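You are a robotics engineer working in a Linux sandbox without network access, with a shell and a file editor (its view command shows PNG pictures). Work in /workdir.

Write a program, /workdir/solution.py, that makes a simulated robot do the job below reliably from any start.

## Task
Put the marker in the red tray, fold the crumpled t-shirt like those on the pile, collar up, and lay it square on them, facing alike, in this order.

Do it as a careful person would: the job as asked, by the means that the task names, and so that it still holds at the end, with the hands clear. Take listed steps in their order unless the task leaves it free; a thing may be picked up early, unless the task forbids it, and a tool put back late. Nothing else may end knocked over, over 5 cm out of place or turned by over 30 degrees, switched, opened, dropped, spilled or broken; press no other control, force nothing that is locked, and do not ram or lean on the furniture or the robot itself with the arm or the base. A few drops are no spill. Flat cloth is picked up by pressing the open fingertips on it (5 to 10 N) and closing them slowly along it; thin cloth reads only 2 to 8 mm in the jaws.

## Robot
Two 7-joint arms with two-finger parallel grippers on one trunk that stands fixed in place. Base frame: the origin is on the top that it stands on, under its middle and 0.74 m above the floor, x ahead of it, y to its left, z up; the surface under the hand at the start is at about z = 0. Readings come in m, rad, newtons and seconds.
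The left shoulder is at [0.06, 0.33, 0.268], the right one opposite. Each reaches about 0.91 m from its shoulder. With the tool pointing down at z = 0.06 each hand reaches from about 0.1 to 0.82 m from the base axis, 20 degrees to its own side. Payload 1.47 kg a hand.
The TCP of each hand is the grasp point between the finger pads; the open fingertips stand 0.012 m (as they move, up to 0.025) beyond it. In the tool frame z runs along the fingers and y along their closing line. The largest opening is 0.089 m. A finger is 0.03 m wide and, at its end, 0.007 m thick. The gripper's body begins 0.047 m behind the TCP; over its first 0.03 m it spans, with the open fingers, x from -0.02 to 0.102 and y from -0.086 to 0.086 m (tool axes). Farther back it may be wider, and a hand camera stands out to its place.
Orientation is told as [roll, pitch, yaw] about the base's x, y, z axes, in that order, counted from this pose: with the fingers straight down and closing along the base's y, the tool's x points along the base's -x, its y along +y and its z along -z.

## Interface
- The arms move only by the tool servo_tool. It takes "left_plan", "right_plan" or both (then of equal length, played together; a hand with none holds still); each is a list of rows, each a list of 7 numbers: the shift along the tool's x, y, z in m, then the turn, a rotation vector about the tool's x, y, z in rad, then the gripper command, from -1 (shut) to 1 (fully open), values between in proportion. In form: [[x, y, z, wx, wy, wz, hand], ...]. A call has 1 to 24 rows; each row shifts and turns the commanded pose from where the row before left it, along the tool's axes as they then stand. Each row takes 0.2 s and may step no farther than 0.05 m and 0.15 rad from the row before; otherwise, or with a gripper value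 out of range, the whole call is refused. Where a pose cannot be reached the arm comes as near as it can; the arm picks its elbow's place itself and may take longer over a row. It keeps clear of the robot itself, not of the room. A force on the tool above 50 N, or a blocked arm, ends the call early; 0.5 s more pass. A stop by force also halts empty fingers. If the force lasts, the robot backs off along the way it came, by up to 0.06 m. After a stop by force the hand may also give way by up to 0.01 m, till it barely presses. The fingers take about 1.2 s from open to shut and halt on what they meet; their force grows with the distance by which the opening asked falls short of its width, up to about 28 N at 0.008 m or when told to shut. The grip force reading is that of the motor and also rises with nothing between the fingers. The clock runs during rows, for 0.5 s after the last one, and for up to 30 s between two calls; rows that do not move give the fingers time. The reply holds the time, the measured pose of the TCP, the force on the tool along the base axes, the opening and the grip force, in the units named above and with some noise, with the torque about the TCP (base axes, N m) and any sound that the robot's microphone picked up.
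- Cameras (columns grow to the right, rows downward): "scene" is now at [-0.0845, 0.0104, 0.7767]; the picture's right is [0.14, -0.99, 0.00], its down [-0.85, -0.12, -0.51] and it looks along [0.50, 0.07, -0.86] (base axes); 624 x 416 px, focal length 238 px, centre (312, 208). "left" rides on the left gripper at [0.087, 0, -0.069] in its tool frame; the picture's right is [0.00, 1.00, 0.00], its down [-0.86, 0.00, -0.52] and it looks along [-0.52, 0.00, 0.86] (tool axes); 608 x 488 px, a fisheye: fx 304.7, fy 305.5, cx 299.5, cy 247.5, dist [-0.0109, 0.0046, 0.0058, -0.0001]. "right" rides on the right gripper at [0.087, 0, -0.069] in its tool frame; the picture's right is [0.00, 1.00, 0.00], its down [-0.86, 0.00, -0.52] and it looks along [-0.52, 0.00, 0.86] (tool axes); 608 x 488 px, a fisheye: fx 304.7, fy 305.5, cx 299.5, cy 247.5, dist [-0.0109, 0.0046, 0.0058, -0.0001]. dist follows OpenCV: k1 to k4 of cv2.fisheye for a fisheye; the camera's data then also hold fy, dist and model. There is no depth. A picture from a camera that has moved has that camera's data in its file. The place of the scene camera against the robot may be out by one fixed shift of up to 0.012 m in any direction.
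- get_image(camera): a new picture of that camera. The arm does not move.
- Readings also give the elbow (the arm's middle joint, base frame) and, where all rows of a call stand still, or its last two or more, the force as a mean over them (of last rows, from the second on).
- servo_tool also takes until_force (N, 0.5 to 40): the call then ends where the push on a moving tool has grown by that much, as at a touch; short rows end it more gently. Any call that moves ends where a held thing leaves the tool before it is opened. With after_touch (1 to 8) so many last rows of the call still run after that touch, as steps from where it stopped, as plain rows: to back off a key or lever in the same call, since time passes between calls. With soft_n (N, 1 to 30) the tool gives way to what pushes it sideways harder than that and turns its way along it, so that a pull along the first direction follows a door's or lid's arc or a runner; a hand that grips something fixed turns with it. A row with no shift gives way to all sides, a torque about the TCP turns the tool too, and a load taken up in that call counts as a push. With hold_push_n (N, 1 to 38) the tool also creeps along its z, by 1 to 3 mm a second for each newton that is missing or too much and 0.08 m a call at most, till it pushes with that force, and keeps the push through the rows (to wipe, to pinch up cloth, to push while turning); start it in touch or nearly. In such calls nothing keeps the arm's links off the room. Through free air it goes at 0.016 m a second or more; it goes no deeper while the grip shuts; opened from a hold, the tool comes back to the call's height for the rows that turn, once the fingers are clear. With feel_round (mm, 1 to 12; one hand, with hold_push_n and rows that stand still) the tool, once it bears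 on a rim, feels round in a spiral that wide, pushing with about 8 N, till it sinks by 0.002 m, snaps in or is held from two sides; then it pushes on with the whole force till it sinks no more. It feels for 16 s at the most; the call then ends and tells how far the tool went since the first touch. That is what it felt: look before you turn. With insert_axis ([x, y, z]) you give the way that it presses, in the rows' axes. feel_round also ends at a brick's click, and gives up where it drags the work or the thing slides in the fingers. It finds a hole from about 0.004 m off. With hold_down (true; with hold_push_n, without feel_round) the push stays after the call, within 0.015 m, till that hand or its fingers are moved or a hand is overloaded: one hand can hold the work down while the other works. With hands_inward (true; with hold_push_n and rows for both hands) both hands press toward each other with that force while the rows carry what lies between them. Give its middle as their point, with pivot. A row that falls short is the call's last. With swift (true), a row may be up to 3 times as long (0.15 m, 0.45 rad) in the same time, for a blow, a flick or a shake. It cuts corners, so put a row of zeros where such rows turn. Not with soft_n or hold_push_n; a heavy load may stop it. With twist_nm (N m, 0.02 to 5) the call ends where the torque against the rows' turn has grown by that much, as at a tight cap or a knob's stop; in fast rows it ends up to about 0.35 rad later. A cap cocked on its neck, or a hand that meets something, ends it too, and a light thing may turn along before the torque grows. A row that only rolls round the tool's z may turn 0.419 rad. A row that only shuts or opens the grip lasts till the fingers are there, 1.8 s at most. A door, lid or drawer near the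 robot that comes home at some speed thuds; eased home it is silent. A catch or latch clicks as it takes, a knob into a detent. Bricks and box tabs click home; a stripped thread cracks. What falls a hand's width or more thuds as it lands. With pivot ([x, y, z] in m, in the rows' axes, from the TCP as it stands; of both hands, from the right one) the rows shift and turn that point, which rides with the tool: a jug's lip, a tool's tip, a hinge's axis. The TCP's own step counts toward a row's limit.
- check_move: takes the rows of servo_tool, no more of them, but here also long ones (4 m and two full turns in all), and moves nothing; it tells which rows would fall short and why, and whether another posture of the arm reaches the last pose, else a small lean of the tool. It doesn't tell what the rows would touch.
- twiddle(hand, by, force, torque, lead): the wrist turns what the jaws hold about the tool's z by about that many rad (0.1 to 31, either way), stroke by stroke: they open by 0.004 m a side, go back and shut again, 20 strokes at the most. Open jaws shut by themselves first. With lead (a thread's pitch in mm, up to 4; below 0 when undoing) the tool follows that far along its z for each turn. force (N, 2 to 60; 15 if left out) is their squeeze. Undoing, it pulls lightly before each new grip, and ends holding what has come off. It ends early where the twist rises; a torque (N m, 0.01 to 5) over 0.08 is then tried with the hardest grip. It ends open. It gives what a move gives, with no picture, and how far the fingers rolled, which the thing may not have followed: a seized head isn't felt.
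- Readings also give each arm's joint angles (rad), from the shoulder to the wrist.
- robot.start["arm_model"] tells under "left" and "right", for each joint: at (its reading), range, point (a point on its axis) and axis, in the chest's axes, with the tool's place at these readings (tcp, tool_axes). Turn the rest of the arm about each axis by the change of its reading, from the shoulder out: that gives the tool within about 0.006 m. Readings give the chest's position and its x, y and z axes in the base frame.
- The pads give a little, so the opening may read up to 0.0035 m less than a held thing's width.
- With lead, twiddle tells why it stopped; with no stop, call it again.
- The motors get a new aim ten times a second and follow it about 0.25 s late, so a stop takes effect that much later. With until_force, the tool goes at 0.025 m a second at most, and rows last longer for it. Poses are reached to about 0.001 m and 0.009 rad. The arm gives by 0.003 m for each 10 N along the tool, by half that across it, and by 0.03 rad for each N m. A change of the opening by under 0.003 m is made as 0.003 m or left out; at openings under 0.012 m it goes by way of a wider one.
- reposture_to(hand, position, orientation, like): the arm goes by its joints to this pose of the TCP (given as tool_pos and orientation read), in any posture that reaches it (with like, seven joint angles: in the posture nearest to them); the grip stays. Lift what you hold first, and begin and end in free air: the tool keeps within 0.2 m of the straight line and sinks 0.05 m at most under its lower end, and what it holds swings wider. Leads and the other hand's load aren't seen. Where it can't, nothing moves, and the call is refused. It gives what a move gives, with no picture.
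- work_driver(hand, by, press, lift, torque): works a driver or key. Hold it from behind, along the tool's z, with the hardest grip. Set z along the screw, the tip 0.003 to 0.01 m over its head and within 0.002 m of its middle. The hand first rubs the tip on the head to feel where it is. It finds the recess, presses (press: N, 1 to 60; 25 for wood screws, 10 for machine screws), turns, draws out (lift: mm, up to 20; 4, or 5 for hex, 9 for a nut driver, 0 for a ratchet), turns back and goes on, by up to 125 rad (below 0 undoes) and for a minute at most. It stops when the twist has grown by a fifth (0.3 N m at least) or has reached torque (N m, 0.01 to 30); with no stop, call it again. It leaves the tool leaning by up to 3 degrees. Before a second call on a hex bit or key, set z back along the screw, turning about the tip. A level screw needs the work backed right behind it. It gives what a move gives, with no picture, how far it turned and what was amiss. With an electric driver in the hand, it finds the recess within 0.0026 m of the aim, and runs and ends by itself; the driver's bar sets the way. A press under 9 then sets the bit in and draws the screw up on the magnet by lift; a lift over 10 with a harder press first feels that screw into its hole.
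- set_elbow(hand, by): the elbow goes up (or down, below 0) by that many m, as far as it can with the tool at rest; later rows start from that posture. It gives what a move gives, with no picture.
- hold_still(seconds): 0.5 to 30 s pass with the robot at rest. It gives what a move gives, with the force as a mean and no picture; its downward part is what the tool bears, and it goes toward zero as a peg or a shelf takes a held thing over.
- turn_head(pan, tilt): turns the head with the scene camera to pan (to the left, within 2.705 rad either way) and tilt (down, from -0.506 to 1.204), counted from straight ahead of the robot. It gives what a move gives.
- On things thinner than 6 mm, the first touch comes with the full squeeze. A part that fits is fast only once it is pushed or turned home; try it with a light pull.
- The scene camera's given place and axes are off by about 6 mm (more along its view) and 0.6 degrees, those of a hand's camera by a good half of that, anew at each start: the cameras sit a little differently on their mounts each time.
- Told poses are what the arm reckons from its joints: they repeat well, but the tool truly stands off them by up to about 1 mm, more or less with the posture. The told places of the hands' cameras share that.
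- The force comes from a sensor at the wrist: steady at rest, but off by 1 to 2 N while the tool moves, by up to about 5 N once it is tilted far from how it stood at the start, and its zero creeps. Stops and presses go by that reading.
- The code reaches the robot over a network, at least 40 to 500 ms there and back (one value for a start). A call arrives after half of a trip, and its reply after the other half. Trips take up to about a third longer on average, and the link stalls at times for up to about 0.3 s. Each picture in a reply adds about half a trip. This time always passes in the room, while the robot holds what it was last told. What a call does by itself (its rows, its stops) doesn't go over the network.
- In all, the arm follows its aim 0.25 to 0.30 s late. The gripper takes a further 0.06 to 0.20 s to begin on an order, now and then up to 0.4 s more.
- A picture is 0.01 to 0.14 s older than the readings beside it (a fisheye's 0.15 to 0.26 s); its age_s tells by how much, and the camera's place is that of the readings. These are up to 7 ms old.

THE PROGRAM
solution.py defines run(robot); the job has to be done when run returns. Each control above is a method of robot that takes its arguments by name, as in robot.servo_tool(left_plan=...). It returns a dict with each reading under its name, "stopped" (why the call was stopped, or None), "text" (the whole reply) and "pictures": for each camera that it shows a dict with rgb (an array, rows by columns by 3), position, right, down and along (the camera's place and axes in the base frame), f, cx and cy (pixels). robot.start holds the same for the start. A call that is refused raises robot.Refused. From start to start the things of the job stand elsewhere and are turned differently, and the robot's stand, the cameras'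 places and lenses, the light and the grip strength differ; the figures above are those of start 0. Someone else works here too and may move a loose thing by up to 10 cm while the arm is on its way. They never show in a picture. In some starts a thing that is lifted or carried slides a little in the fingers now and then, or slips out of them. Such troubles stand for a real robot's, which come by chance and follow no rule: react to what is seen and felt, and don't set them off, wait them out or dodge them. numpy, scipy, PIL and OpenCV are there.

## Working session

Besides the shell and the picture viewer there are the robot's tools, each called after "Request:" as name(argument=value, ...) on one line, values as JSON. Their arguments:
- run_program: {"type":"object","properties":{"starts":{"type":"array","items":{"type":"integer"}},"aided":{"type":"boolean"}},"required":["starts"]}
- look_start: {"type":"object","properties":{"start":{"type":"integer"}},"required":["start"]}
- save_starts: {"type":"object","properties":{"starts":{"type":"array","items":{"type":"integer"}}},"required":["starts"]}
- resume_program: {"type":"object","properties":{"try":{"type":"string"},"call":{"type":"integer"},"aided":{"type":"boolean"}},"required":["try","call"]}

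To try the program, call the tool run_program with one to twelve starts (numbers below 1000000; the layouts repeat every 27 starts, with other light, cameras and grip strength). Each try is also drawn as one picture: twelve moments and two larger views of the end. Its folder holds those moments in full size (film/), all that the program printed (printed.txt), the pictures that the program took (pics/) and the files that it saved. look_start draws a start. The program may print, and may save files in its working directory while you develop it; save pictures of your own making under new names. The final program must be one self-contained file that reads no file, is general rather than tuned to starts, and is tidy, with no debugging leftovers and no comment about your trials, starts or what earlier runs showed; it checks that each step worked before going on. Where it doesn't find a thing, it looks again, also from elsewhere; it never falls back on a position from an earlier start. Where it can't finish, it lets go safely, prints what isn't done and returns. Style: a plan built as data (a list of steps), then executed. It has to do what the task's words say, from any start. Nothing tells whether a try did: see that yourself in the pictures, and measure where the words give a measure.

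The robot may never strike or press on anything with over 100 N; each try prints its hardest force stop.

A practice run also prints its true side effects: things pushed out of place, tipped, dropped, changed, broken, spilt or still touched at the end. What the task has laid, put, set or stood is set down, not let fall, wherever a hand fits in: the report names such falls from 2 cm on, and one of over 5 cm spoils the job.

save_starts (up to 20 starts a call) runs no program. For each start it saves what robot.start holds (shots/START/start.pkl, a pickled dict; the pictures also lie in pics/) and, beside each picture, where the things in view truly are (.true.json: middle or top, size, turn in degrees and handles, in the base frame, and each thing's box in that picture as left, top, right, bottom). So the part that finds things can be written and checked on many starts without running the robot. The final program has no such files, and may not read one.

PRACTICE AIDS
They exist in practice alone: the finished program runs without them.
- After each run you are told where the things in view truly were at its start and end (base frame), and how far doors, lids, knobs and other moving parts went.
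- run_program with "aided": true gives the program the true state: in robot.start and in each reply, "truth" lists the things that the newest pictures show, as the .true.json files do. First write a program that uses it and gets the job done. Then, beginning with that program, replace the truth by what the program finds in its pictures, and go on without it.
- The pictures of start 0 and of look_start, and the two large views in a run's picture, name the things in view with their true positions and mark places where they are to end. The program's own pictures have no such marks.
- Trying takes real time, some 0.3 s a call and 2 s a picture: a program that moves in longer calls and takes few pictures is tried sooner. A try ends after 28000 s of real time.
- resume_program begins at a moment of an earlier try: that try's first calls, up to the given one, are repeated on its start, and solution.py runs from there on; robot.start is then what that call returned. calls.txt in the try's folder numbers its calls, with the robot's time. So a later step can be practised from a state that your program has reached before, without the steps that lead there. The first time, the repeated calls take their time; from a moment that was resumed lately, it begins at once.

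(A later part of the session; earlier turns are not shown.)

```bash
cd /workdir && ls && wc -l src/*.py dev/*.py tools/*.py solution.py && cat src/d_job.py
```

```text
dev
pics
runs
shots
solution.py
src
start0
tools
v
    29 src/a_head.py
   319 src/b_see.py
   160 src/c_move.py
   438 src/d_job.py
    15 dev/e1.py
    11 dev/e2.py
    12 dev/e3.py
    13 dev/e4.py
    59 dev/hook.py
   155 dev/lib.py
     5 dev/v1.py
    37 dev/x1.py
    16 dev/x2.py
    13 dev/x3.py
    13 dev/x4.py
     1 dev/x5.py
    12 tools/build.py
     5 tools/canned.py
     3 tools/m.py
    69 tools/mock.py
    15 tools/mont.py
     6 tools/o.py
    13 tools/reach.py
     7 tools/st.py
    26 tools/t2.py
     6 tools/t3.py
    30 tools/tperc.py
    37 tools/vis.py
  1010 solution.py
  2535 total


# ---------------------------------------------------------------- the job

PINCH = 0.04
MARKER_GRIP = 0.04
SLEEVE_FROM_TIP = 0.10
CURTAIN_GRIPS = {"left": (0.655, 0.228), "right": (0.105, 0.287)}
FAR_GRIPS = {"left": (0.635, 0.232), "right": (0.145, 0.335)}
CAMERA_OUTWARD = {"left": 180, "right": 0}
SWEEP = 0.045
STRETCH = 90.0
HEM_CORNER = np.array([(-0.09, 0.0), (0.0, 0.0), (0.0, 0.09)])
FOLD_ALLOWANCE = 0.045
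FOLD_FLOORS = {"left": PILE_HEIGHT + 0.012, "right": 0.026}
STRIP_WIDTHS = {"left": 0.256, "right": 0.278}
SWIVEL = 140
TOW_LAG = 0.20
SURVEYS = (
    {"left": At((0.36, 0.57), 0.42, 180, WIDE_OPEN, (6, 0)), "right": At((0.38, -0.04), 0.38, 180, lean=(6, 0))},
    {"left": At((0.42, 0.52), 0.50, 190, WIDE_OPEN, (3, 0)), "right": At((0.45, -0.12), 0.45, 160, lean=(5, 0))},
    {"left": At((0.28, 0.62), 0.50, 170, WIDE_OPEN, (10, 0)), "right": At((0.30, 0.02), 0.50, 200, lean=(15, 0))},
)
OVERVIEW = {"left": At((0.40, 0.44), 0.42, 180, lean=(2, 0)), "right": At((0.38, -0.03), 0.42, 180, lean=(3, 0))}
RIGHT_ASIDE = At((0.38, -0.56), 0.36, 180, lean=(5, 0))


class Job:
    """What is known of the table, and the steps of the job."""

    def __init__(self, robot):
        self.hands = Hands(robot)
        self.edge = self.pile = self.pile_print = self.tray = self.shirt = None

    # ---- looking and handling

    def search(self, name, find, views):
        """Look from one place after another till `find` gives something for the hands' pictures."""
        for view in views:
            if view:
                self.hands.move(view)
            found = find()
            if found is not None:
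                return found
        raise Trouble(f"{name} was not found")

    def pinch(self, spots, top, opening=PINCH):
        """Press the open fingertips on the cloth and close them along it. `spots`: hand -> (place, yaw)."""
        hands = self.hands
        hands.move({hand: At(place, top + 0.07, yaw, opening) for hand, (place, yaw) in spots.items()},
                   {hand: At(place, top) for hand, (place, _) in spots.items()})
        heights = {hand: hands.touch(hand, -0.006, 5.0) for hand in spots}
        hands.move({hand: At(z=heights[hand] - 0.001, grip=opening / 2) for hand in spots},
                   {hand: At(grip=0.0) for hand in spots})
        self.check_hold(*spots)

    def check_hold(self, *hands):
        for hand in hands:
            if self.hands.opening(hand) < 0.0012:
                raise Trouble(f"the {hand} hand holds no cloth")

    def draw_together(self, by, rise=0.0):
        tips = {hand: self.hands.tip(hand) for hand in HANDS}
        middle = (tips["left"] + tips["right"]) / 2
        return {hand: At(tip[:2] + by / 2 * unit(heading_of(middle - tip)), tip[2] + rise) for hand, tip in tips.items()}

    def let_go(self, sweeps=None):
        """Slacken the cloth between the hands, so that it cannot hook on the fingertips, open them and rise.
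        A hand with a sweep first brushes that way, which unrolls the edge that it held."""
        hands = self.hands
        for _ in range(2):
            print("ease", self.tension())
            if self.tension() > 0.4:
                hands.move(self.draw_together(min(self.tension() / STRETCH, 0.025)), speed=0.05)
        hands.move({hand: At(grip=PINCH + 0.01) for hand in HANDS})
        low, high = self.draw_together(0.015, 0.008), self.draw_together(0.015, 0.09)
        for hand, sweep in (sweeps or {}).items():
            low[hand].place = high[hand].place = low[hand].place + sweep
        forward = (max(0.30 - min(aim.place[0] for aim in high.values()), 0.0), 0.0)
        hands.move(low, high, {hand: At(high[hand].place + forward, 0.22) for hand in HANDS}, OVERVIEW)

    def silhouette(self, height=0.004):
        return Silhouette([self.hands.picture(hand) for hand in HANDS], self.edge, self.pile, height)

    # ---- getting ready

    def get_ready(self):
        self.hands.reposture("right", RIGHT_ASIDE)
        self.hands.reposture("left", SURVEYS[0]["left"])

    def survey(self):
        def table_and_pile():
            picture = self.hands.picture("left")
            edge = find_table_edge(View(picture))
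            pile = edge and find_pile(picture, edge)
            return (edge, *pile) if pile else None

        left_views = [{"left": view["left"]} for view in SURVEYS]
        self.edge, self.pile, self.pile_print = self.search("the pile", table_and_pile, [None] + left_views[1:])
        self.tray = self.search("the tray", lambda: find_tray(self.hands.picture("right")),
                                [None, {"right": At((0.45, -0.42), 0.45)}, {"right": At((0.28, -0.4), 0.5)}])

    # ---- the marker

    def pick_marker(self):
        hands = self.hands

        def look():
            return find_marker(hands.picture("left"))

        marker = self.search("the marker", look, [None] + [{"left": view["left"]} for view in SURVEYS])
        for _ in range(3):
            yaw = nearest_turn(marker.heading, 135, 180)
            hands.move({"left": At(marker.middle, 0.10, yaw, MARKER_GRIP + 0.03)})
            expected, marker = marker, self.search("the marker", look, [None, {"left": At(z=0.3)}])
            if np.linalg.norm(marker.middle - expected.middle) < 0.025:
                break
        yaw = nearest_turn(marker.heading, yaw, 180)
        hands.move({"left": At(marker.middle, 0.06, yaw, MARKER_GRIP)}, {"left": At(z=0.028)})
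        height = hands.touch("left", -0.006, 3.0)
        if height > 0.01:
            raise Trouble("the fingers landed on something beside the marker")
        hands.move({"left": At(z=height + 0.002)}, {"left": At(grip=0.0)})
        hands.move({"left": At(z=0.08)})
        if not 0.012 < hands.opening("left") < 0.026:
            raise Trouble("the marker is not in the fingers")

    def put_marker(self):
        hands = self.hands
        yaw = nearest_turn(self.tray.heading, 160, 180)
        hands.move({"left": At((self.edge - 0.18, 0.25), 0.085)},
                   {"left": At(self.tray.middle + (0.0, 0.13), 0.085, yaw)})
        self.tray = self.search("the tray", lambda: find_tray(hands.picture("right")) or
                                find_tray(hands.picture("left")), [None, {"left": At(z=0.25)}])
        yaw = nearest_turn(self.tray.heading, yaw, 180)
        hands.move({"left": At(self.tray.middle, 0.07, yaw)}, {"left": At(z=0.025)})
        hands.touch("left", -0.006, 2.5)
        hands.move({"left": At(grip=MARKER_GRIP)})
        hands.move({"left": At(z=0.14)})

    def check_marker(self):
        picture = self.hands.picture("left")
        marker = find_marker(picture)
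        self.tray = find_tray(picture) or self.tray
        if marker is None or not self.tray.covers([marker.at(0.05, 0), marker.at(-0.05, 0)]).all():
            raise Trouble("the marker is not in the tray")

    # ---- spreading the shirt, with the near side folded in

    def take_heap(self):
        """The right hand takes the sleeve that lies on top, and the left hand the heap's other end."""
        hands = self.hands
        heap, mark = self.search("the shirt", lambda: find_heap(hands.picture("right"), self.edge, self.pile),
                                 (OVERVIEW, *SURVEYS))
        sleeve, downward, outward = sleeve_grip(heap, mark, SLEEVE_FROM_TIP)
        cloth = View(hands.picture("left"), 0.02).cloth(self.edge) & ~self.pile.covers(GRID, 0.015)
        end, heading = corner_grip(cloth & morph(heap, cv2.MORPH_DILATE, 0.02), -unit(outward), 0.03)
        print("heap", sleeve, downward, end, heading)
        self.pinch({"right": (sleeve, nearest_turn(downward, 200, 180)),
                    "left": (end, nearest_turn(heading, 250, 180))}, 0.045)

    def shake_out(self):
        """Hang the shirt up, so that it unrolls, and trail its lowest corner on to the table."""
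        hands = self.hands
        tips = {hand: hands.tip(hand)[:2] for hand in HANDS}
        span, heading = np.linalg.norm(tips["left"] - tips["right"]), heading_of(tips["left"] - tips["right"])
        yaws = {hand: hands.state[hand][3] - heading for hand in HANDS}

        def held(place, z, heading):
            return {hand: At(place + side * span / 2 * unit(heading), z, yaws[hand] + heading)
                    for hand, side in (("left", 1), ("right", -1))}

        hands.move(held((tips["left"] + tips["right"]) / 2 + (0.04, 0), 0.2, heading),
                   held((self.edge + 0.02, 0.12), 0.56, 80))
        self.check_hold("left", "right")
        hands.picture("scene")
        hands.move(held((self.edge + 0.03, 0.10), 0.42, 75), held((0.33, 0.11), 0.28, 70),
                   held((self.edge - 0.31, 0.14), 0.30, 68))
        hands.picture("scene")
        hands.move({"left": At((0.28, 0.31), 0.05), "right": At(z=0.2)})
        hands.move({"left": At(grip=0.06)})
        hands.move({"left": At(z=0.16)}, {"left": At((self.edge - 0.09, 0.12), 0.25, 180, PINCH)})
        self.check_hold("right")

    def take_hem(self):
        hands = self.hands
        seen = Silhouette([hands.picture("left")], self.edge, self.pile)
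        hands.picture("scene")
        tip, heading = corner_grip(blobs(seen.cloth, 0.01)[0], unit(-22), 0.0)
        corner, match = seen.fit(along_polyline(HEM_CORNER, 0.005), Box(tip, heading + 45), 0.025, 24)
        print("hem corner", tip, heading, corner.middle, corner.heading, match)
        if match < 0.8:
            raise Trouble("no corner of the hem lies flat")
        self.pinch({"left": (corner.at(-0.02, 0.022), corner.heading + 180)}, 0.025)

    def tension(self):
        """How hard the cloth between the hands pulls."""
        line = unit(heading_of(self.hands.tip("left") - self.hands.tip("right")))
        forces = self.hands.reading["right_contact_force"], self.hands.reading["left_contact_force"]
        return np.subtract(*forces)[:2] @ line / 2

    def spread(self):
        """Hang the shirt out beyond the table's edge and draw it back over the edge, which smooths it."""
        hands = self.hands
        tray_side = max(self.tray.at(a * self.tray.length / 2, b * self.tray.width / 2)[1]
                        for a in (-1, 1) for b in (-1, 1))
        right = tray_side + 0.15
        span = 0.56
        out = self.edge + 0.12
        hands.move({"left": At(hands.tip("left")[:2] + (0.03, 0.08), 0.2), "right": At((0.32, right - 0.10), 0.30)},
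                   {"left": At((0.52, right + span - 0.11), 0.53, 270), "right": At((0.52, right - 0.10), 0.53, 270)})
        self.check_hold("left", "right")
        hands.move({"left": At((out + 0.03, right + span - 0.06), 0.53), "right": At((out + 0.03, right - 0.06), 0.53)},
                   {"left": At((out, right + span - 0.015), 0.40), "right": At((out, right - 0.015), 0.40)})
        print("tension", self.tension())
        span += np.clip((1.3 - self.tension()) / STRETCH, -0.025, 0.015)
        for hand in HANDS:
            hands.raise_elbow(hand)
        hands.picture("scene")
        left = right + span
        hands.move({"left": At((self.edge + 0.06, left), 0.075), "right": At((self.edge + 0.06, right), 0.055)},
                   {"left": At((0.38, left), 0.075), "right": At((0.30, right + 0.005), 0.055)})
        more = np.clip((0.57 - self.edge) / 0.1, 0, 1.2)
        hands.move({"left": At((0.22 - 0.055 * more, left), 0.17 + 0.03 * more),
                    "right": At((0.155 - 0.03 * more, right + 0.003), 0.205 + 0.02 * more)})
        hands.move({"left": At((0.205, left - 0.004), 0.135), "right": At((0.14, right + 0.007), 0.165)})
        self.check_hold("left", "right")
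        self.shirt = Box((0.245, right - 0.11), 83)

    def flap_path(self, side, stations, grips, folds, arc):
        """Waypoints that carry a side's flap over its fold line; `arc` holds shares of the way and of the height."""
        waypoints = []
        for share, lift in arc:
            waypoint = {}
            for hand in HANDS:
                end = 2 * folds[hand] - grips[hand] + FOLD_ALLOWANCE
                place = self.shirt.at(stations[hand], side * (grips[hand] + share * (end - grips[hand])))
                height = FOLD_FLOORS[hand] * min(1, 0.5 + share) + lift * (grips[hand] - folds[hand])
                waypoint[hand] = At(place, height)
            waypoints.append(waypoint)
        return waypoints

    def fold_near_side(self):
        hands = self.hands
        seen = Silhouette([hands.picture("right")], self.edge, self.pile)
        self.shirt, match = seen.fit(along_polyline(CUT * [1, -1]), self.shirt, 0.06, 4)
        print("near side", self.shirt.middle, self.shirt.heading, match)
        if match < 0.6:
            raise Trouble("the shirt's shoulder does not lie flat")
        stations = {hand: self.shirt.local(hands.tip(hand)[:2])[0] for hand in HANDS}
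        grips = {hand: CURTAIN_GRIPS[hand][1] for hand in HANDS}
        folds = {hand: STRIP_WIDTHS[hand] / 2 for hand in HANDS}
        arc = ((0.65, 0.65), (0.93, 0.5), (1.05, 0.27), (1.0, 0.0))
        hands.move(*self.flap_path(1, stations, grips, folds, arc), speed=0.12)
        self.check_hold("left", "right")
        hands.picture("right")
        self.let_go({"left": -SWEEP * self.shirt.across})

    # ---- the far side

    def room(self, frame, station):
        """How far out from a frame's axis, on its far side, the fingers still stand on the table."""
        return (self.edge - 0.03 - frame.at(station, 0)[0]) / -frame.across[0]

    def look_at_far_side(self):
        seen = self.silhouette()
        shirt, match = seen.fit(along_polyline(CUT * [1, -1]), self.shirt, 0.04, 6)
        stations = np.arange(0.06, 0.62, 0.015)
        near = straight_line(stations, seen.border(shirt, stations, 1))
        print("far side", shirt.middle, shirt.heading, match, near and near([0.1, 0.65]))
        if match < 0.7 or near is None:
            raise Trouble("the shirt does not lie flat")
        self.shirt = shirt
        self.folds = {hand: STRIP_WIDTHS[hand] - near(FAR_GRIPS[hand][0]) for hand in HANDS}
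        self.far_parts = {"left": self.seam_frame(seen) or shirt, "right": shirt}

    def seam_frame(self, seen):
        """Where the shirt would lie, going by the hem end of its far seam alone."""
        ends = seen.border(self.shirt, np.arange(0.54, 0.65, 0.01), -1)
        if np.isfinite(ends).sum() < 4:
            return None
        print("seam", np.round(ends, 3))
        return Box(self.shirt.at(0, CUT[-1, 1] - np.nanmedian(ends)), self.shirt.heading)

    def haul_in(self):
        """Where the far side hangs over the edge, bring it on to the table by a pleat down the shirt's middle."""
        hands, shirt = self.hands, self.shirt
        short = {hand: grip - self.room(shirt, station) for hand, (station, grip) in FAR_GRIPS.items()}
        print("short", short)
        self.pleated = short["left"] > 0.03 or short["right"] > 0.075
        if not self.pleated:
            return
        hauls = {"left": np.clip(short["left"], 0.08, 0.15), "right": np.clip(short["right"] - 0.025, 0.08, 0.15)}
        hem = [shirt.at(FAR_GRIPS["left"][0], -out) for out in np.arange(0.04, -0.021, -0.005)]
        clear = [spot for spot in hem if self.pile.covers(spot, 0.04) == self.pile.covers(spot, -0.035)]
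        spots = {"left": (clear or hem)[0], "right": shirt.at(0.07, -0.09)}
        self.pinch({hand: (spots[hand], shirt.heading + CAMERA_OUTWARD[hand]) for hand in HANDS}, 0.06)
        floors = {hand: hands.tip(hand)[2] for hand in HANDS}
        hands.move(*[{hand: At(spots[hand] + share * hauls[hand] * shirt.across, floors[hand] + lift) for hand in HANDS}
                     for share, lift in ((0.2, 0.035), (0.6, 0.05), (1.0, 0.03))], speed=0.12)
        self.let_go()
        seen = self.silhouette(0.006)
        guess = Box(shirt.at(0, hauls["right"] + 0.02), shirt.heading)
        sleeve, match = seen.fit(along_polyline(CUT[4:8] * [1, -1]), guess, 0.04, 10)
        self.far_parts = {"left": self.seam_frame(seen), "right": sleeve}
        print("hauled", hauls, spots, sleeve.middle, sleeve.heading, match)
        if match < 0.6 or self.far_parts["left"] is None:
            raise Trouble("the far side did not come on to the table")

    def fold_far_side(self):
        hands, parts = self.hands, self.far_parts
        stations = {hand: FAR_GRIPS[hand][0] for hand in HANDS}
        grips = {hand: min(FAR_GRIPS[hand][1], self.room(parts[hand], stations[hand])) for hand in HANDS}
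        self.pinch({hand: (part.at(stations[hand], -grips[hand]), part.heading + CAMERA_OUTWARD[hand])
                    for hand, part in parts.items()}, 0.045)
        if self.pleated:
            hands.move({hand: At(z=0.04) for hand in HANDS},
                       {hand: At(self.shirt.at(stations[hand], -grips[hand]), 0.04) for hand in HANDS}, speed=0.12)
            self.shirt = Box(self.shirt.at(0, -0.012), self.shirt.heading)
            hands.picture("scene")
        arc = ((0.12, 0.36), (0.4, 0.64), (0.7, 0.48), (1.0, 0.0))
        hands.move(*self.flap_path(-1, stations, grips, self.folds, arc), speed=0.14)
        self.check_hold("left", "right")
        self.let_go({"left": SWEEP * self.shirt.across})

    # ---- in half

    def lift_shoulders(self):
        hands = self.hands
        seen = self.silhouette(0.008)
        stations = np.arange(0.06, 0.62, 0.015)
        near = straight_line(stations, seen.border(self.shirt, stations, 1))
        far = straight_line(stations, seen.border(self.shirt, stations, -1))
        if near is None or far is None:
            raise Trouble("the folded sides are not seen")
        axis = (near - far) / 2
        strip = Box(self.shirt.at(0, axis(0)), self.shirt.heading + math.degrees(math.atan(axis(1) - axis(0))))
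        half = (near(0.06) + far(0.06)) / 2 - 0.028
        spots = {}
        for hand, side in (("left", -1), ("right", 1)):
            start = Box(strip.at(0.15, side * half), strip.heading + 90)
            spots[hand] = start.at(0, seen.border(start, [0], 1)[0] - 0.017)
        print("strip", strip.middle, strip.heading, (near + far)([0.06, 0.65]), spots)
        self.pinch({hand: (spots[hand], strip.heading + 90) for hand in HANDS}, 0.035)
        middle = (spots["left"] + spots["right"]) / 2
        self.span = np.linalg.norm(spots["left"] - spots["right"]) + 0.004
        self.skew = heading_of(spots["right"] - spots["left"]) - strip.heading - 90
        hands.move(self.shoulders(middle + (0.01, 0.015), 0.07, strip.heading),
                   self.shoulders((0.31, middle[1] - 0.02), 0.22, 88), self.shoulders((0.32, -0.21), 0.30, 90),
                   speed=0.18)
        self.check_hold("left", "right")

    def shoulders(self, place, z, heading):
        frame = Box(place, heading + nearest_turn(self.skew, 0))
        return {"left": At(frame.at(0, -self.span / 2), z, heading + 90),
                "right": At(frame.at(0, self.span / 2), z, heading + 90)}

    def fold_in_half(self):
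        hands = self.hands
        hands.picture("scene")
        seen = self.silhouette(0.008)
        held = (hands.tip("left")[:2] + hands.tip("right")[:2]) / 2
        lying = blobs(morph(seen.cloth & (np.linalg.norm(GRID - held, axis=-1) > 0.25), cv2.MORPH_OPEN, 0.02), 0.02)
        if not lying:
            raise Trouble("the lower half is not seen")
        rough = Box(GRID[lying[0]].mean(axis=0), heading_of(GRID[lying[0]].mean(axis=0) - held))
        guess = Box(rough.at(np.percentile(rough.local(GRID[lying[0]])[:, 0], 97), 0), rough.heading)
        hem, match = seen.fit(along_polyline(np.array([(-0.22, 0.135), (0, 0.13), (0, -0.13), (-0.22, -0.135)])),
                              guess, 0.05, 20)
        print("hem", hem.middle, hem.heading, match)
        hands.move(*[self.shoulders(hem.at(back, 0), z, hem.heading)
                     for back, z in ((-0.25, 0.29), (-0.10, 0.19), (0.0, 0.09), (0.035, 0.03))], speed=0.16)
        self.check_hold("left", "right")
        hands.picture("scene")
        self.let_go({hand: SWEEP * hem.along for hand in HANDS})
        self.packet = Box(hem.at(-0.11, 0), hem.heading - 180)

    # ---- onto the pile

    def measure_packet(self):
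        seen = self.silhouette(0.012)
        rough = self.packet
        stations = np.arange(-0.12, 0.15, 0.01)
        left, right = (straight_line(stations, seen.border(rough, stations, side)) for side in (1, -1))
        if left is None or right is None:
            raise Trouble("the folded shirt's sides are not seen")
        axis = (left - right) / 2
        frame = Box(rough.at(0, axis(0)), rough.heading + math.degrees(math.atan(axis(1) - axis(0))))
        stations = np.arange(-0.11, 0.111, 0.01)
        fold, collar = (seen.border(Box(frame.middle, frame.heading - 90), stations, side) for side in (1, -1))
        collar = np.nanpercentile(collar, 90)
        fold = np.nanmedian(fold) if np.isfinite(fold).any() else self.pile.length - collar
        self.packet = Box(frame.at((fold - collar) / 2, 0), frame.heading, fold + collar, left(0) + right(0))
        print("packet", self.packet.middle, self.packet.heading, self.packet.length, self.packet.width)

    def tow_to_pile(self):
        hands, packet, pile = self.hands, self.packet, self.pile
        hold = np.array([0.11 - packet.length / 2, packet.width / 2 - 0.02])
        goal = Box(pile.at((pile.length - packet.length) / 2 - 0.008, 0), pile.heading)
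        hands.move({"right": At((0.46, -0.02), 0.45)})
        self.pinch({"left": (packet.at(*hold), packet.heading + 180)}, 0.05, 0.06)
        path = tow_path(packet, goal, hold)
        print("tow", [(np.round(a, 3).tolist(), round(b, 1)) for a, b in path])
        heights = np.interp(np.linspace(0, 1, len(path)), [0, 0.3, 0.6, 0.85, 1], [0.04, 0.10, 0.095, 0.07, 0.055])
        aims = [{"left": At(place, z, heading + 180)} for (place, heading), z in zip(path, heights)]
        for part in (aims[:6], aims[6:-2], aims[-2:]):
            hands.move(*part, speed=0.125)
            hands.picture("right")
        hands.move({"left": At(grip=0.06)})
        hands.move({"left": At(z=0.15)}, {"left": At(pile.middle + (0.08, 0), 0.38, 180, lean=(4, 0))})
        hands.picture("left")


def tow_path(packet, goal, hold, count=12):
    """Places of a held point, each with the heading that the packet then has, that trail it to its goal.

    A sheet that is towed swings in behind the hand, so the path bends just enough to turn it as needed."""
    start, end, lead = packet.at(*hold), goal.at(*hold), heading_of(hold)
    share = np.linspace(0, 1, 8 * count + 1)[:, None]
    chord = Box(start, heading_of(end - start))

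    def trail(bend):
        via = chord.at(0.6 * np.linalg.norm(end - start), bend)
        places = (1 - share) ** 2 * start + 2 * share * (1 - share) * via + share ** 2 * end
        headings = [packet.heading]
        for step in np.diff(places, axis=0):
            pull = math.sin(math.radians(heading_of(step) - headings[-1] - lead))
            headings.append(headings[-1] + math.degrees(pull * np.linalg.norm(step) / TOW_LAG))
        return list(zip(places, headings))[8::8]

    return min((trail(bend) for bend in np.arange(-0.3, 0.2, 0.005)), key=lambda path: abs(path[-1][1] - goal.heading))


PLAN = [
    Job.get_ready, Job.survey, Job.pick_marker, Job.put_marker, Job.check_marker, Job.take_heap, Job.shake_out, Job.take_hem,
    Job.spread, Job.fold_near_side, Job.look_at_far_side, Job.haul_in, Job.fold_far_side, Job.lift_shoulders, Job.fold_in_half,
    Job.measure_packet, Job.tow_to_pile,
]
```

```bash
cd /workdir && cat src/a_head.py src/c_move.py dev/hook.py dev/x5.py tools/build.py
```

```text
"""Put the marker in the tray, fold the t-shirt and lay it on the pile.

Everything is in the robot's base frame; lengths are in metres, headings in degrees.
"""
import math

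import cv2
import numpy as np
from scipy import ndimage, optimize
from scipy.spatial.transform import Rotation


class Trouble(Exception):
    """A step did not do what it should."""


def unit(heading):
    return np.array([math.cos(math.radians(heading)), math.sin(math.radians(heading))])


def heading_of(v):
    return math.degrees(math.atan2(v[1], v[0]))


def nearest_turn(angle, to, period=360.0):
    """The angle, give or take whole periods, that is nearest to `to`."""
    return to + (angle - to + period / 2) % period - period / 2




# ---------------------------------------------------------------- moving

HANDS = ("left", "right")
SHOULDERS = {"left": np.array([0.06, 0.33, 0.268]), "right": np.array([0.06, -0.33, 0.268])}
FINGERS_DOWN = np.diag([-1.0, 1.0, -1.0])
UPPER_ARM, FOREARM, ELBOW_BACK = 0.298, 0.351, 0.24
FINGERTIP = 0.025
WIDE_OPEN = 0.089
ROW_TIME, ROW_TURN, MOST_ROWS = 0.2, 0.135, 24
ELBOW_UP = [0.0, -0.4, 0.0, 1.9, 0.0, 1.5, 0.0]


class At:
    """An aim for one hand's fingertips. What is left out stays as it is.

    The fingers close across `yaw`, and the camera sits opposite to it. `lean` is the (x, y) angle by
    which they point away from straight down; left out, it is the least that the arm needs."""

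    def __init__(self, place=None, z=None, yaw=None, grip=None, lean=None):
        self.place, self.z, self.yaw, self.grip, self.lean = place, z, yaw, grip, lean


def needed_lean(hand, tip):
    """The least lean, toward or away from the shoulder, that keeps the wrist within reach and the elbow
    off the wall behind the robot."""
    offset = tip - SHOULDERS[hand]
    distance = np.hypot(*offset[:2])
    for lean in sorted(range(-70, 81), key=abs):
        sin, cos = math.sin(math.radians(lean)), math.cos(math.radians(lean))
        out, up = distance - 0.272 * sin - 0.076 * cos, offset[2] + 0.272 * cos - 0.076 * sin
        wrist = math.hypot(out, up)
        if 0.17 <= wrist <= 0.615:
            spread = math.acos((UPPER_ARM ** 2 + wrist ** 2 - FOREARM ** 2) / (2 * UPPER_ARM * wrist))
            if math.atan2(out, up) - spread > -ELBOW_BACK:
                return lean * offset[:2] / distance
    return 65 * offset[:2] / distance


def tool_pose(state):
    """TCP and axes for a hand's state: fingertip x, y, z, yaw, lean x, lean y, opening."""
    axes = (Rotation.from_rotvec(np.radians([state[5], -state[4], 0.0]))
            * Rotation.from_euler("z", state[3], degrees=True)).as_matrix() @ FINGERS_DOWN
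    return state[:3] - FINGERTIP * axes[:, 2], axes


class Hands:
    """Both arms, moved through aims in the base frame."""

    def __init__(self, robot):
        self.robot, self.reading = robot, robot.start
        self.state = {}
        for hand in HANDS:
            opening = self.opening(hand)
            self.state[hand] = self.measured(hand, 180.0, opening if opening > 0.025 else 0.0)

    def opening(self, hand):
        return self.reading[hand + "_gripper_width"]

    def tip(self, hand):
        return self.state[hand][:3].copy()

    def measured(self, hand, yaw_near, opening):
        turn = Rotation.from_euler("xyz", self.reading[hand + "_orientation"])
        fingers = turn.apply([0.0, 0.0, -1.0])
        lean = math.degrees(math.acos(np.clip(-fingers[2], -1, 1))) * unit(heading_of(fingers))
        upright = Rotation.from_rotvec(np.radians([-lean[1], lean[0], 0.0])) * turn
        yaw = nearest_turn(heading_of(upright.apply([1.0, 0.0, 0.0])), yaw_near)
        return np.array([*(self.reading[hand + "_tool_pos"] + FINGERTIP * fingers), yaw, *lean, opening])

    def note(self, reply):
        """Take in a reply. A hand that was stopped or fell short goes on from where it is."""
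        self.reading = {**self.reading, **reply}
        for hand, state in self.state.items():
            now = self.measured(hand, state[3], state[6])
            astray = np.linalg.norm(now[:3] - state[:3]) > 0.015 or np.abs(now - state)[3:6].max() > 6
            if reply["stopped"] or astray:
                self.state[hand] = now
        return reply["stopped"]

    @staticmethod
    def aimed(hand, state, aim):
        state = state.copy()
        for index, value in ((slice(0, 2), aim.place), (2, aim.z), (3, aim.yaw), (6, aim.grip)):
            if value is not None:
                state[index] = value
        if aim.lean is not None:
            state[4:6] = aim.lean
        elif aim.place is not None:
            state[4:6] = needed_lean(hand, state[:3])
        return state

    @staticmethod
    def steps(start, end, speed):
        """The states, a row apart, that lead from one state of the hands to another."""
        count = 1
        for hand in end:
            change = end[hand] - start[hand]
            turn = math.radians(math.hypot(change[3], np.linalg.norm(change[4:6])))
            count = max(count, np.linalg.norm(change[:3]) / (speed * ROW_TIME), turn / ROW_TURN)
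        count = math.ceil(count - 1e-6)
        return [{hand: start[hand] + (end[hand] - start[hand]) * i / count for hand in end}
                for i in range(1, count + 1)]

    def rows(self, hand, states):
        position, axes = tool_pose(self.state[hand])
        rows = []
        for state in states:
            next_position, next_axes = tool_pose(state[hand])
            turn = Rotation.from_matrix(axes.T @ next_axes).as_rotvec()
            grip = np.clip(2 * state[hand][6] / WIDE_OPEN - 1, -1, 1)
            rows.append([float(v) for v in (*axes.T @ (next_position - position), *turn, grip)])
            position, axes = next_position, next_axes
        return rows

    def move(self, *waypoints, speed=0.22, until_force=None):
        """Pass through waypoints, each a dict of hand -> At. With `until_force`, tells whether it touched."""
        hands = [hand for hand in HANDS if any(hand in waypoint for waypoint in waypoints)]
        path = [{hand: self.state[hand] for hand in hands}]
        for waypoint in waypoints:
            goal = {hand: self.aimed(hand, path[-1][hand], waypoint.get(hand, At())) for hand in hands}
            path += self.steps(path[-1], goal, speed)
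        path = path[1:]
        guard = {"until_force": until_force} if until_force else {}
        for _ in range(12):
            path = self.steps(self.state, path[0], speed) + path[1:]
            count = math.ceil(len(path) / math.ceil(len(path) / MOST_ROWS))
            part, path = path[:count], path[count:]
            plans = {hand + "_plan": self.rows(hand, part) for hand in hands}
            self.state.update(part[-1])
            stopped = self.note(self.robot.servo_tool(**plans, **guard))
            if stopped and not until_force:
                raise Trouble(f"a move was stopped: {stopped}")
            if stopped or not path:
                return bool(stopped)
        raise Trouble("an arm cannot follow its path")

    def reposture(self, hand, aim):
        """Go by the joints to a posture from which the wrist can turn far either way."""
        state = self.aimed(hand, self.state[hand], aim)
        position, axes = tool_pose(state)
        angles = Rotation.from_matrix(axes @ FINGERS_DOWN).as_euler("xyz")
        reply = self.robot.reposture_to(hand=hand, position=position.tolist(), orientation=angles.tolist(),
                                        like=ELBOW_UP)
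        self.state[hand] = state
        self.note(reply)

    def raise_elbow(self, hand):
        self.note(self.robot.set_elbow(hand=hand, by=0.05))

    def touch(self, hand, lowest, force):
        """Lower a hand till it presses with `force`, and give the height of its fingertips there."""
        if not self.move({hand: At(z=lowest)}, speed=0.1, until_force=force):
            raise Trouble(f"the {hand} hand felt nothing beneath it")
        return self.tip(hand)[2]

    def picture(self, camera):
        """A picture taken after the camera has come to rest."""
        return self.robot.get_image(camera=camera)["pictures"][camera]


# ======== development hooks
import time, json, pickle, base64, traceback, builtins
np.set_printoptions(precision=4, suppress=True, linewidth=200)
def log(*a):
    with open('log.txt', 'a') as f: builtins.print(*a, file=f)
def print(*a):
    log('PRINT', *a); builtins.print(*a)
class Spy:
    def __init__(s, robot):
        s.r = robot; s.start = robot.start; s.Refused = robot.Refused; s.n = FIRST_CALL; s.t0 = time.time()
    def __getattr__(s, name):
        f = getattr(s.r, name)
        def call(**kw):
            r = f(**kw); s.n += 1
            if name == 'get_image':
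                c = r['pictures'][kw['camera']]; tag = 'c%03d_%s' % (s.n, kw['camera'])
                cv2.imwrite(tag + '.png', c['rgb'][:, :, ::-1])
                json.dump({k: (v.tolist() if hasattr(v, 'tolist') else v) for k, v in c.items() if k != 'rgb'}, open(tag + '.json', 'w'))
                log('[%d] pic' % s.n, tag, c.get('age_s'))
                for t in r.get('truth', []) or []:
                    if isinstance(t, dict) and 'own_corners' in t: log('      TRUTH', {k: v for k, v in t.items() if k in ('own_corners', 'neck', 'top_z')})
            elif 'left_tool_pos' in r:
                log('[%d] %s rows=%s t=%.1f real=%.0f %s' % (s.n, name, len(kw.get('left_plan') or kw.get('right_plan') or []), r['clock'], time.time() - s.t0, (r['stopped'] or '')[:150]))
                for h in HANDS:
                    if h + '_plan' in kw or kw.get('hand') == h:
                        log('     ', h[0], r[h + '_tool_pos'], np.round(np.degrees(r[h + '_orientation'])).tolist(), 'F', r[h + '_contact_force'], 'w', r[h + '_gripper_width'], 'q', np.round(r[h + '_joint angles'], 2).tolist(), 'E', r[h + '_elbow'][0] if h + '_elbow' in r else '')
            return r
        return call
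_note = Hands.note
def note(self, reply):
    before = dict(self.state); out = _note(self, reply)
    for h in HANDS:
        if before[h] is not self.state[h] and not reply['stopped']: log('   SHORT', h, before[h], self.state[h])
    return out
Hands.note = note
def plain(v):
    if isinstance(v, Box): return ('Box', v.middle.tolist(), float(v.heading), float(v.length), float(v.width))
    if isinstance(v, np.ndarray): return ('np', v.tolist()) if v.size < 100 else None
    if isinstance(v, dict): return {k: plain(x) for k, x in v.items()}
    if isinstance(v, (np.floating, np.integer, np.bool_)): return float(v)
    return v if isinstance(v, (int, float, str, type(None))) else None
def unplain(v):
    if isinstance(v, tuple): return Box(*v[1:]) if v[0] == 'Box' else np.array(v[1])
    if isinstance(v, dict): return {k: unplain(x) for k, x in v.items()}
    return v
def snapshot(job, spy, name):
    log('STATE', spy.n, name, repr((plain({k: v for k, v in vars(job).items() if k != 'hands'}), plain(job.hands.state))))
def run(robot):
    spy = Spy(robot); job = Job(spy)
    if STATE:
        vars(job).update(unplain(STATE[0])); job.hands.state = {h: (job.hands.measured(h, v[1], job.hands.state[h][6]) if v[0] == 'yaw' else unplain(v)) for h, v in STATE[1].items()}
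    try:
        for step in STEPS:
            snapshot(job, spy, step.__name__); step(job)
        snapshot(job, spy, 'end')
    except Exception:
        print(traceback.format_exc()[-600:])
STEPS = STEPS[:-1]
# usage: build.py [try call [extra.py]]  -> solution.py with hooks
import sys,re,glob
src=''.join(open(f).read() for f in sorted(glob.glob('src/*.py')))
a=sys.argv[1:]; extra=[x for x in a if x.endswith('.py')]; a=[x for x in a if not x.endswith('.py')]
tail='\nSTATE=None\nFIRST_CALL=0\nSTEPS=PLAN\n'
if a:
    line=[l for l in open('runs/%s/log.txt'%a[0]) if l.startswith('STATE %s '%a[1])][-1]
    _,n,name,st=line.split(' ',3)
    if len(a)>2: name=a[2]
    tail='\nSTATE=%s\nFIRST_CALL=%s\nSTEPS=PLAN[([s.__name__ for s in PLAN]+["end"]).index("%s"):]\n'%(st.strip(),n,name)
open('solution.py','w').write(src+open('dev/hook.py').read()+tail+''.join(open(e).read() for e in extra))
compile(open('solution.py').read(),'s','exec')
```

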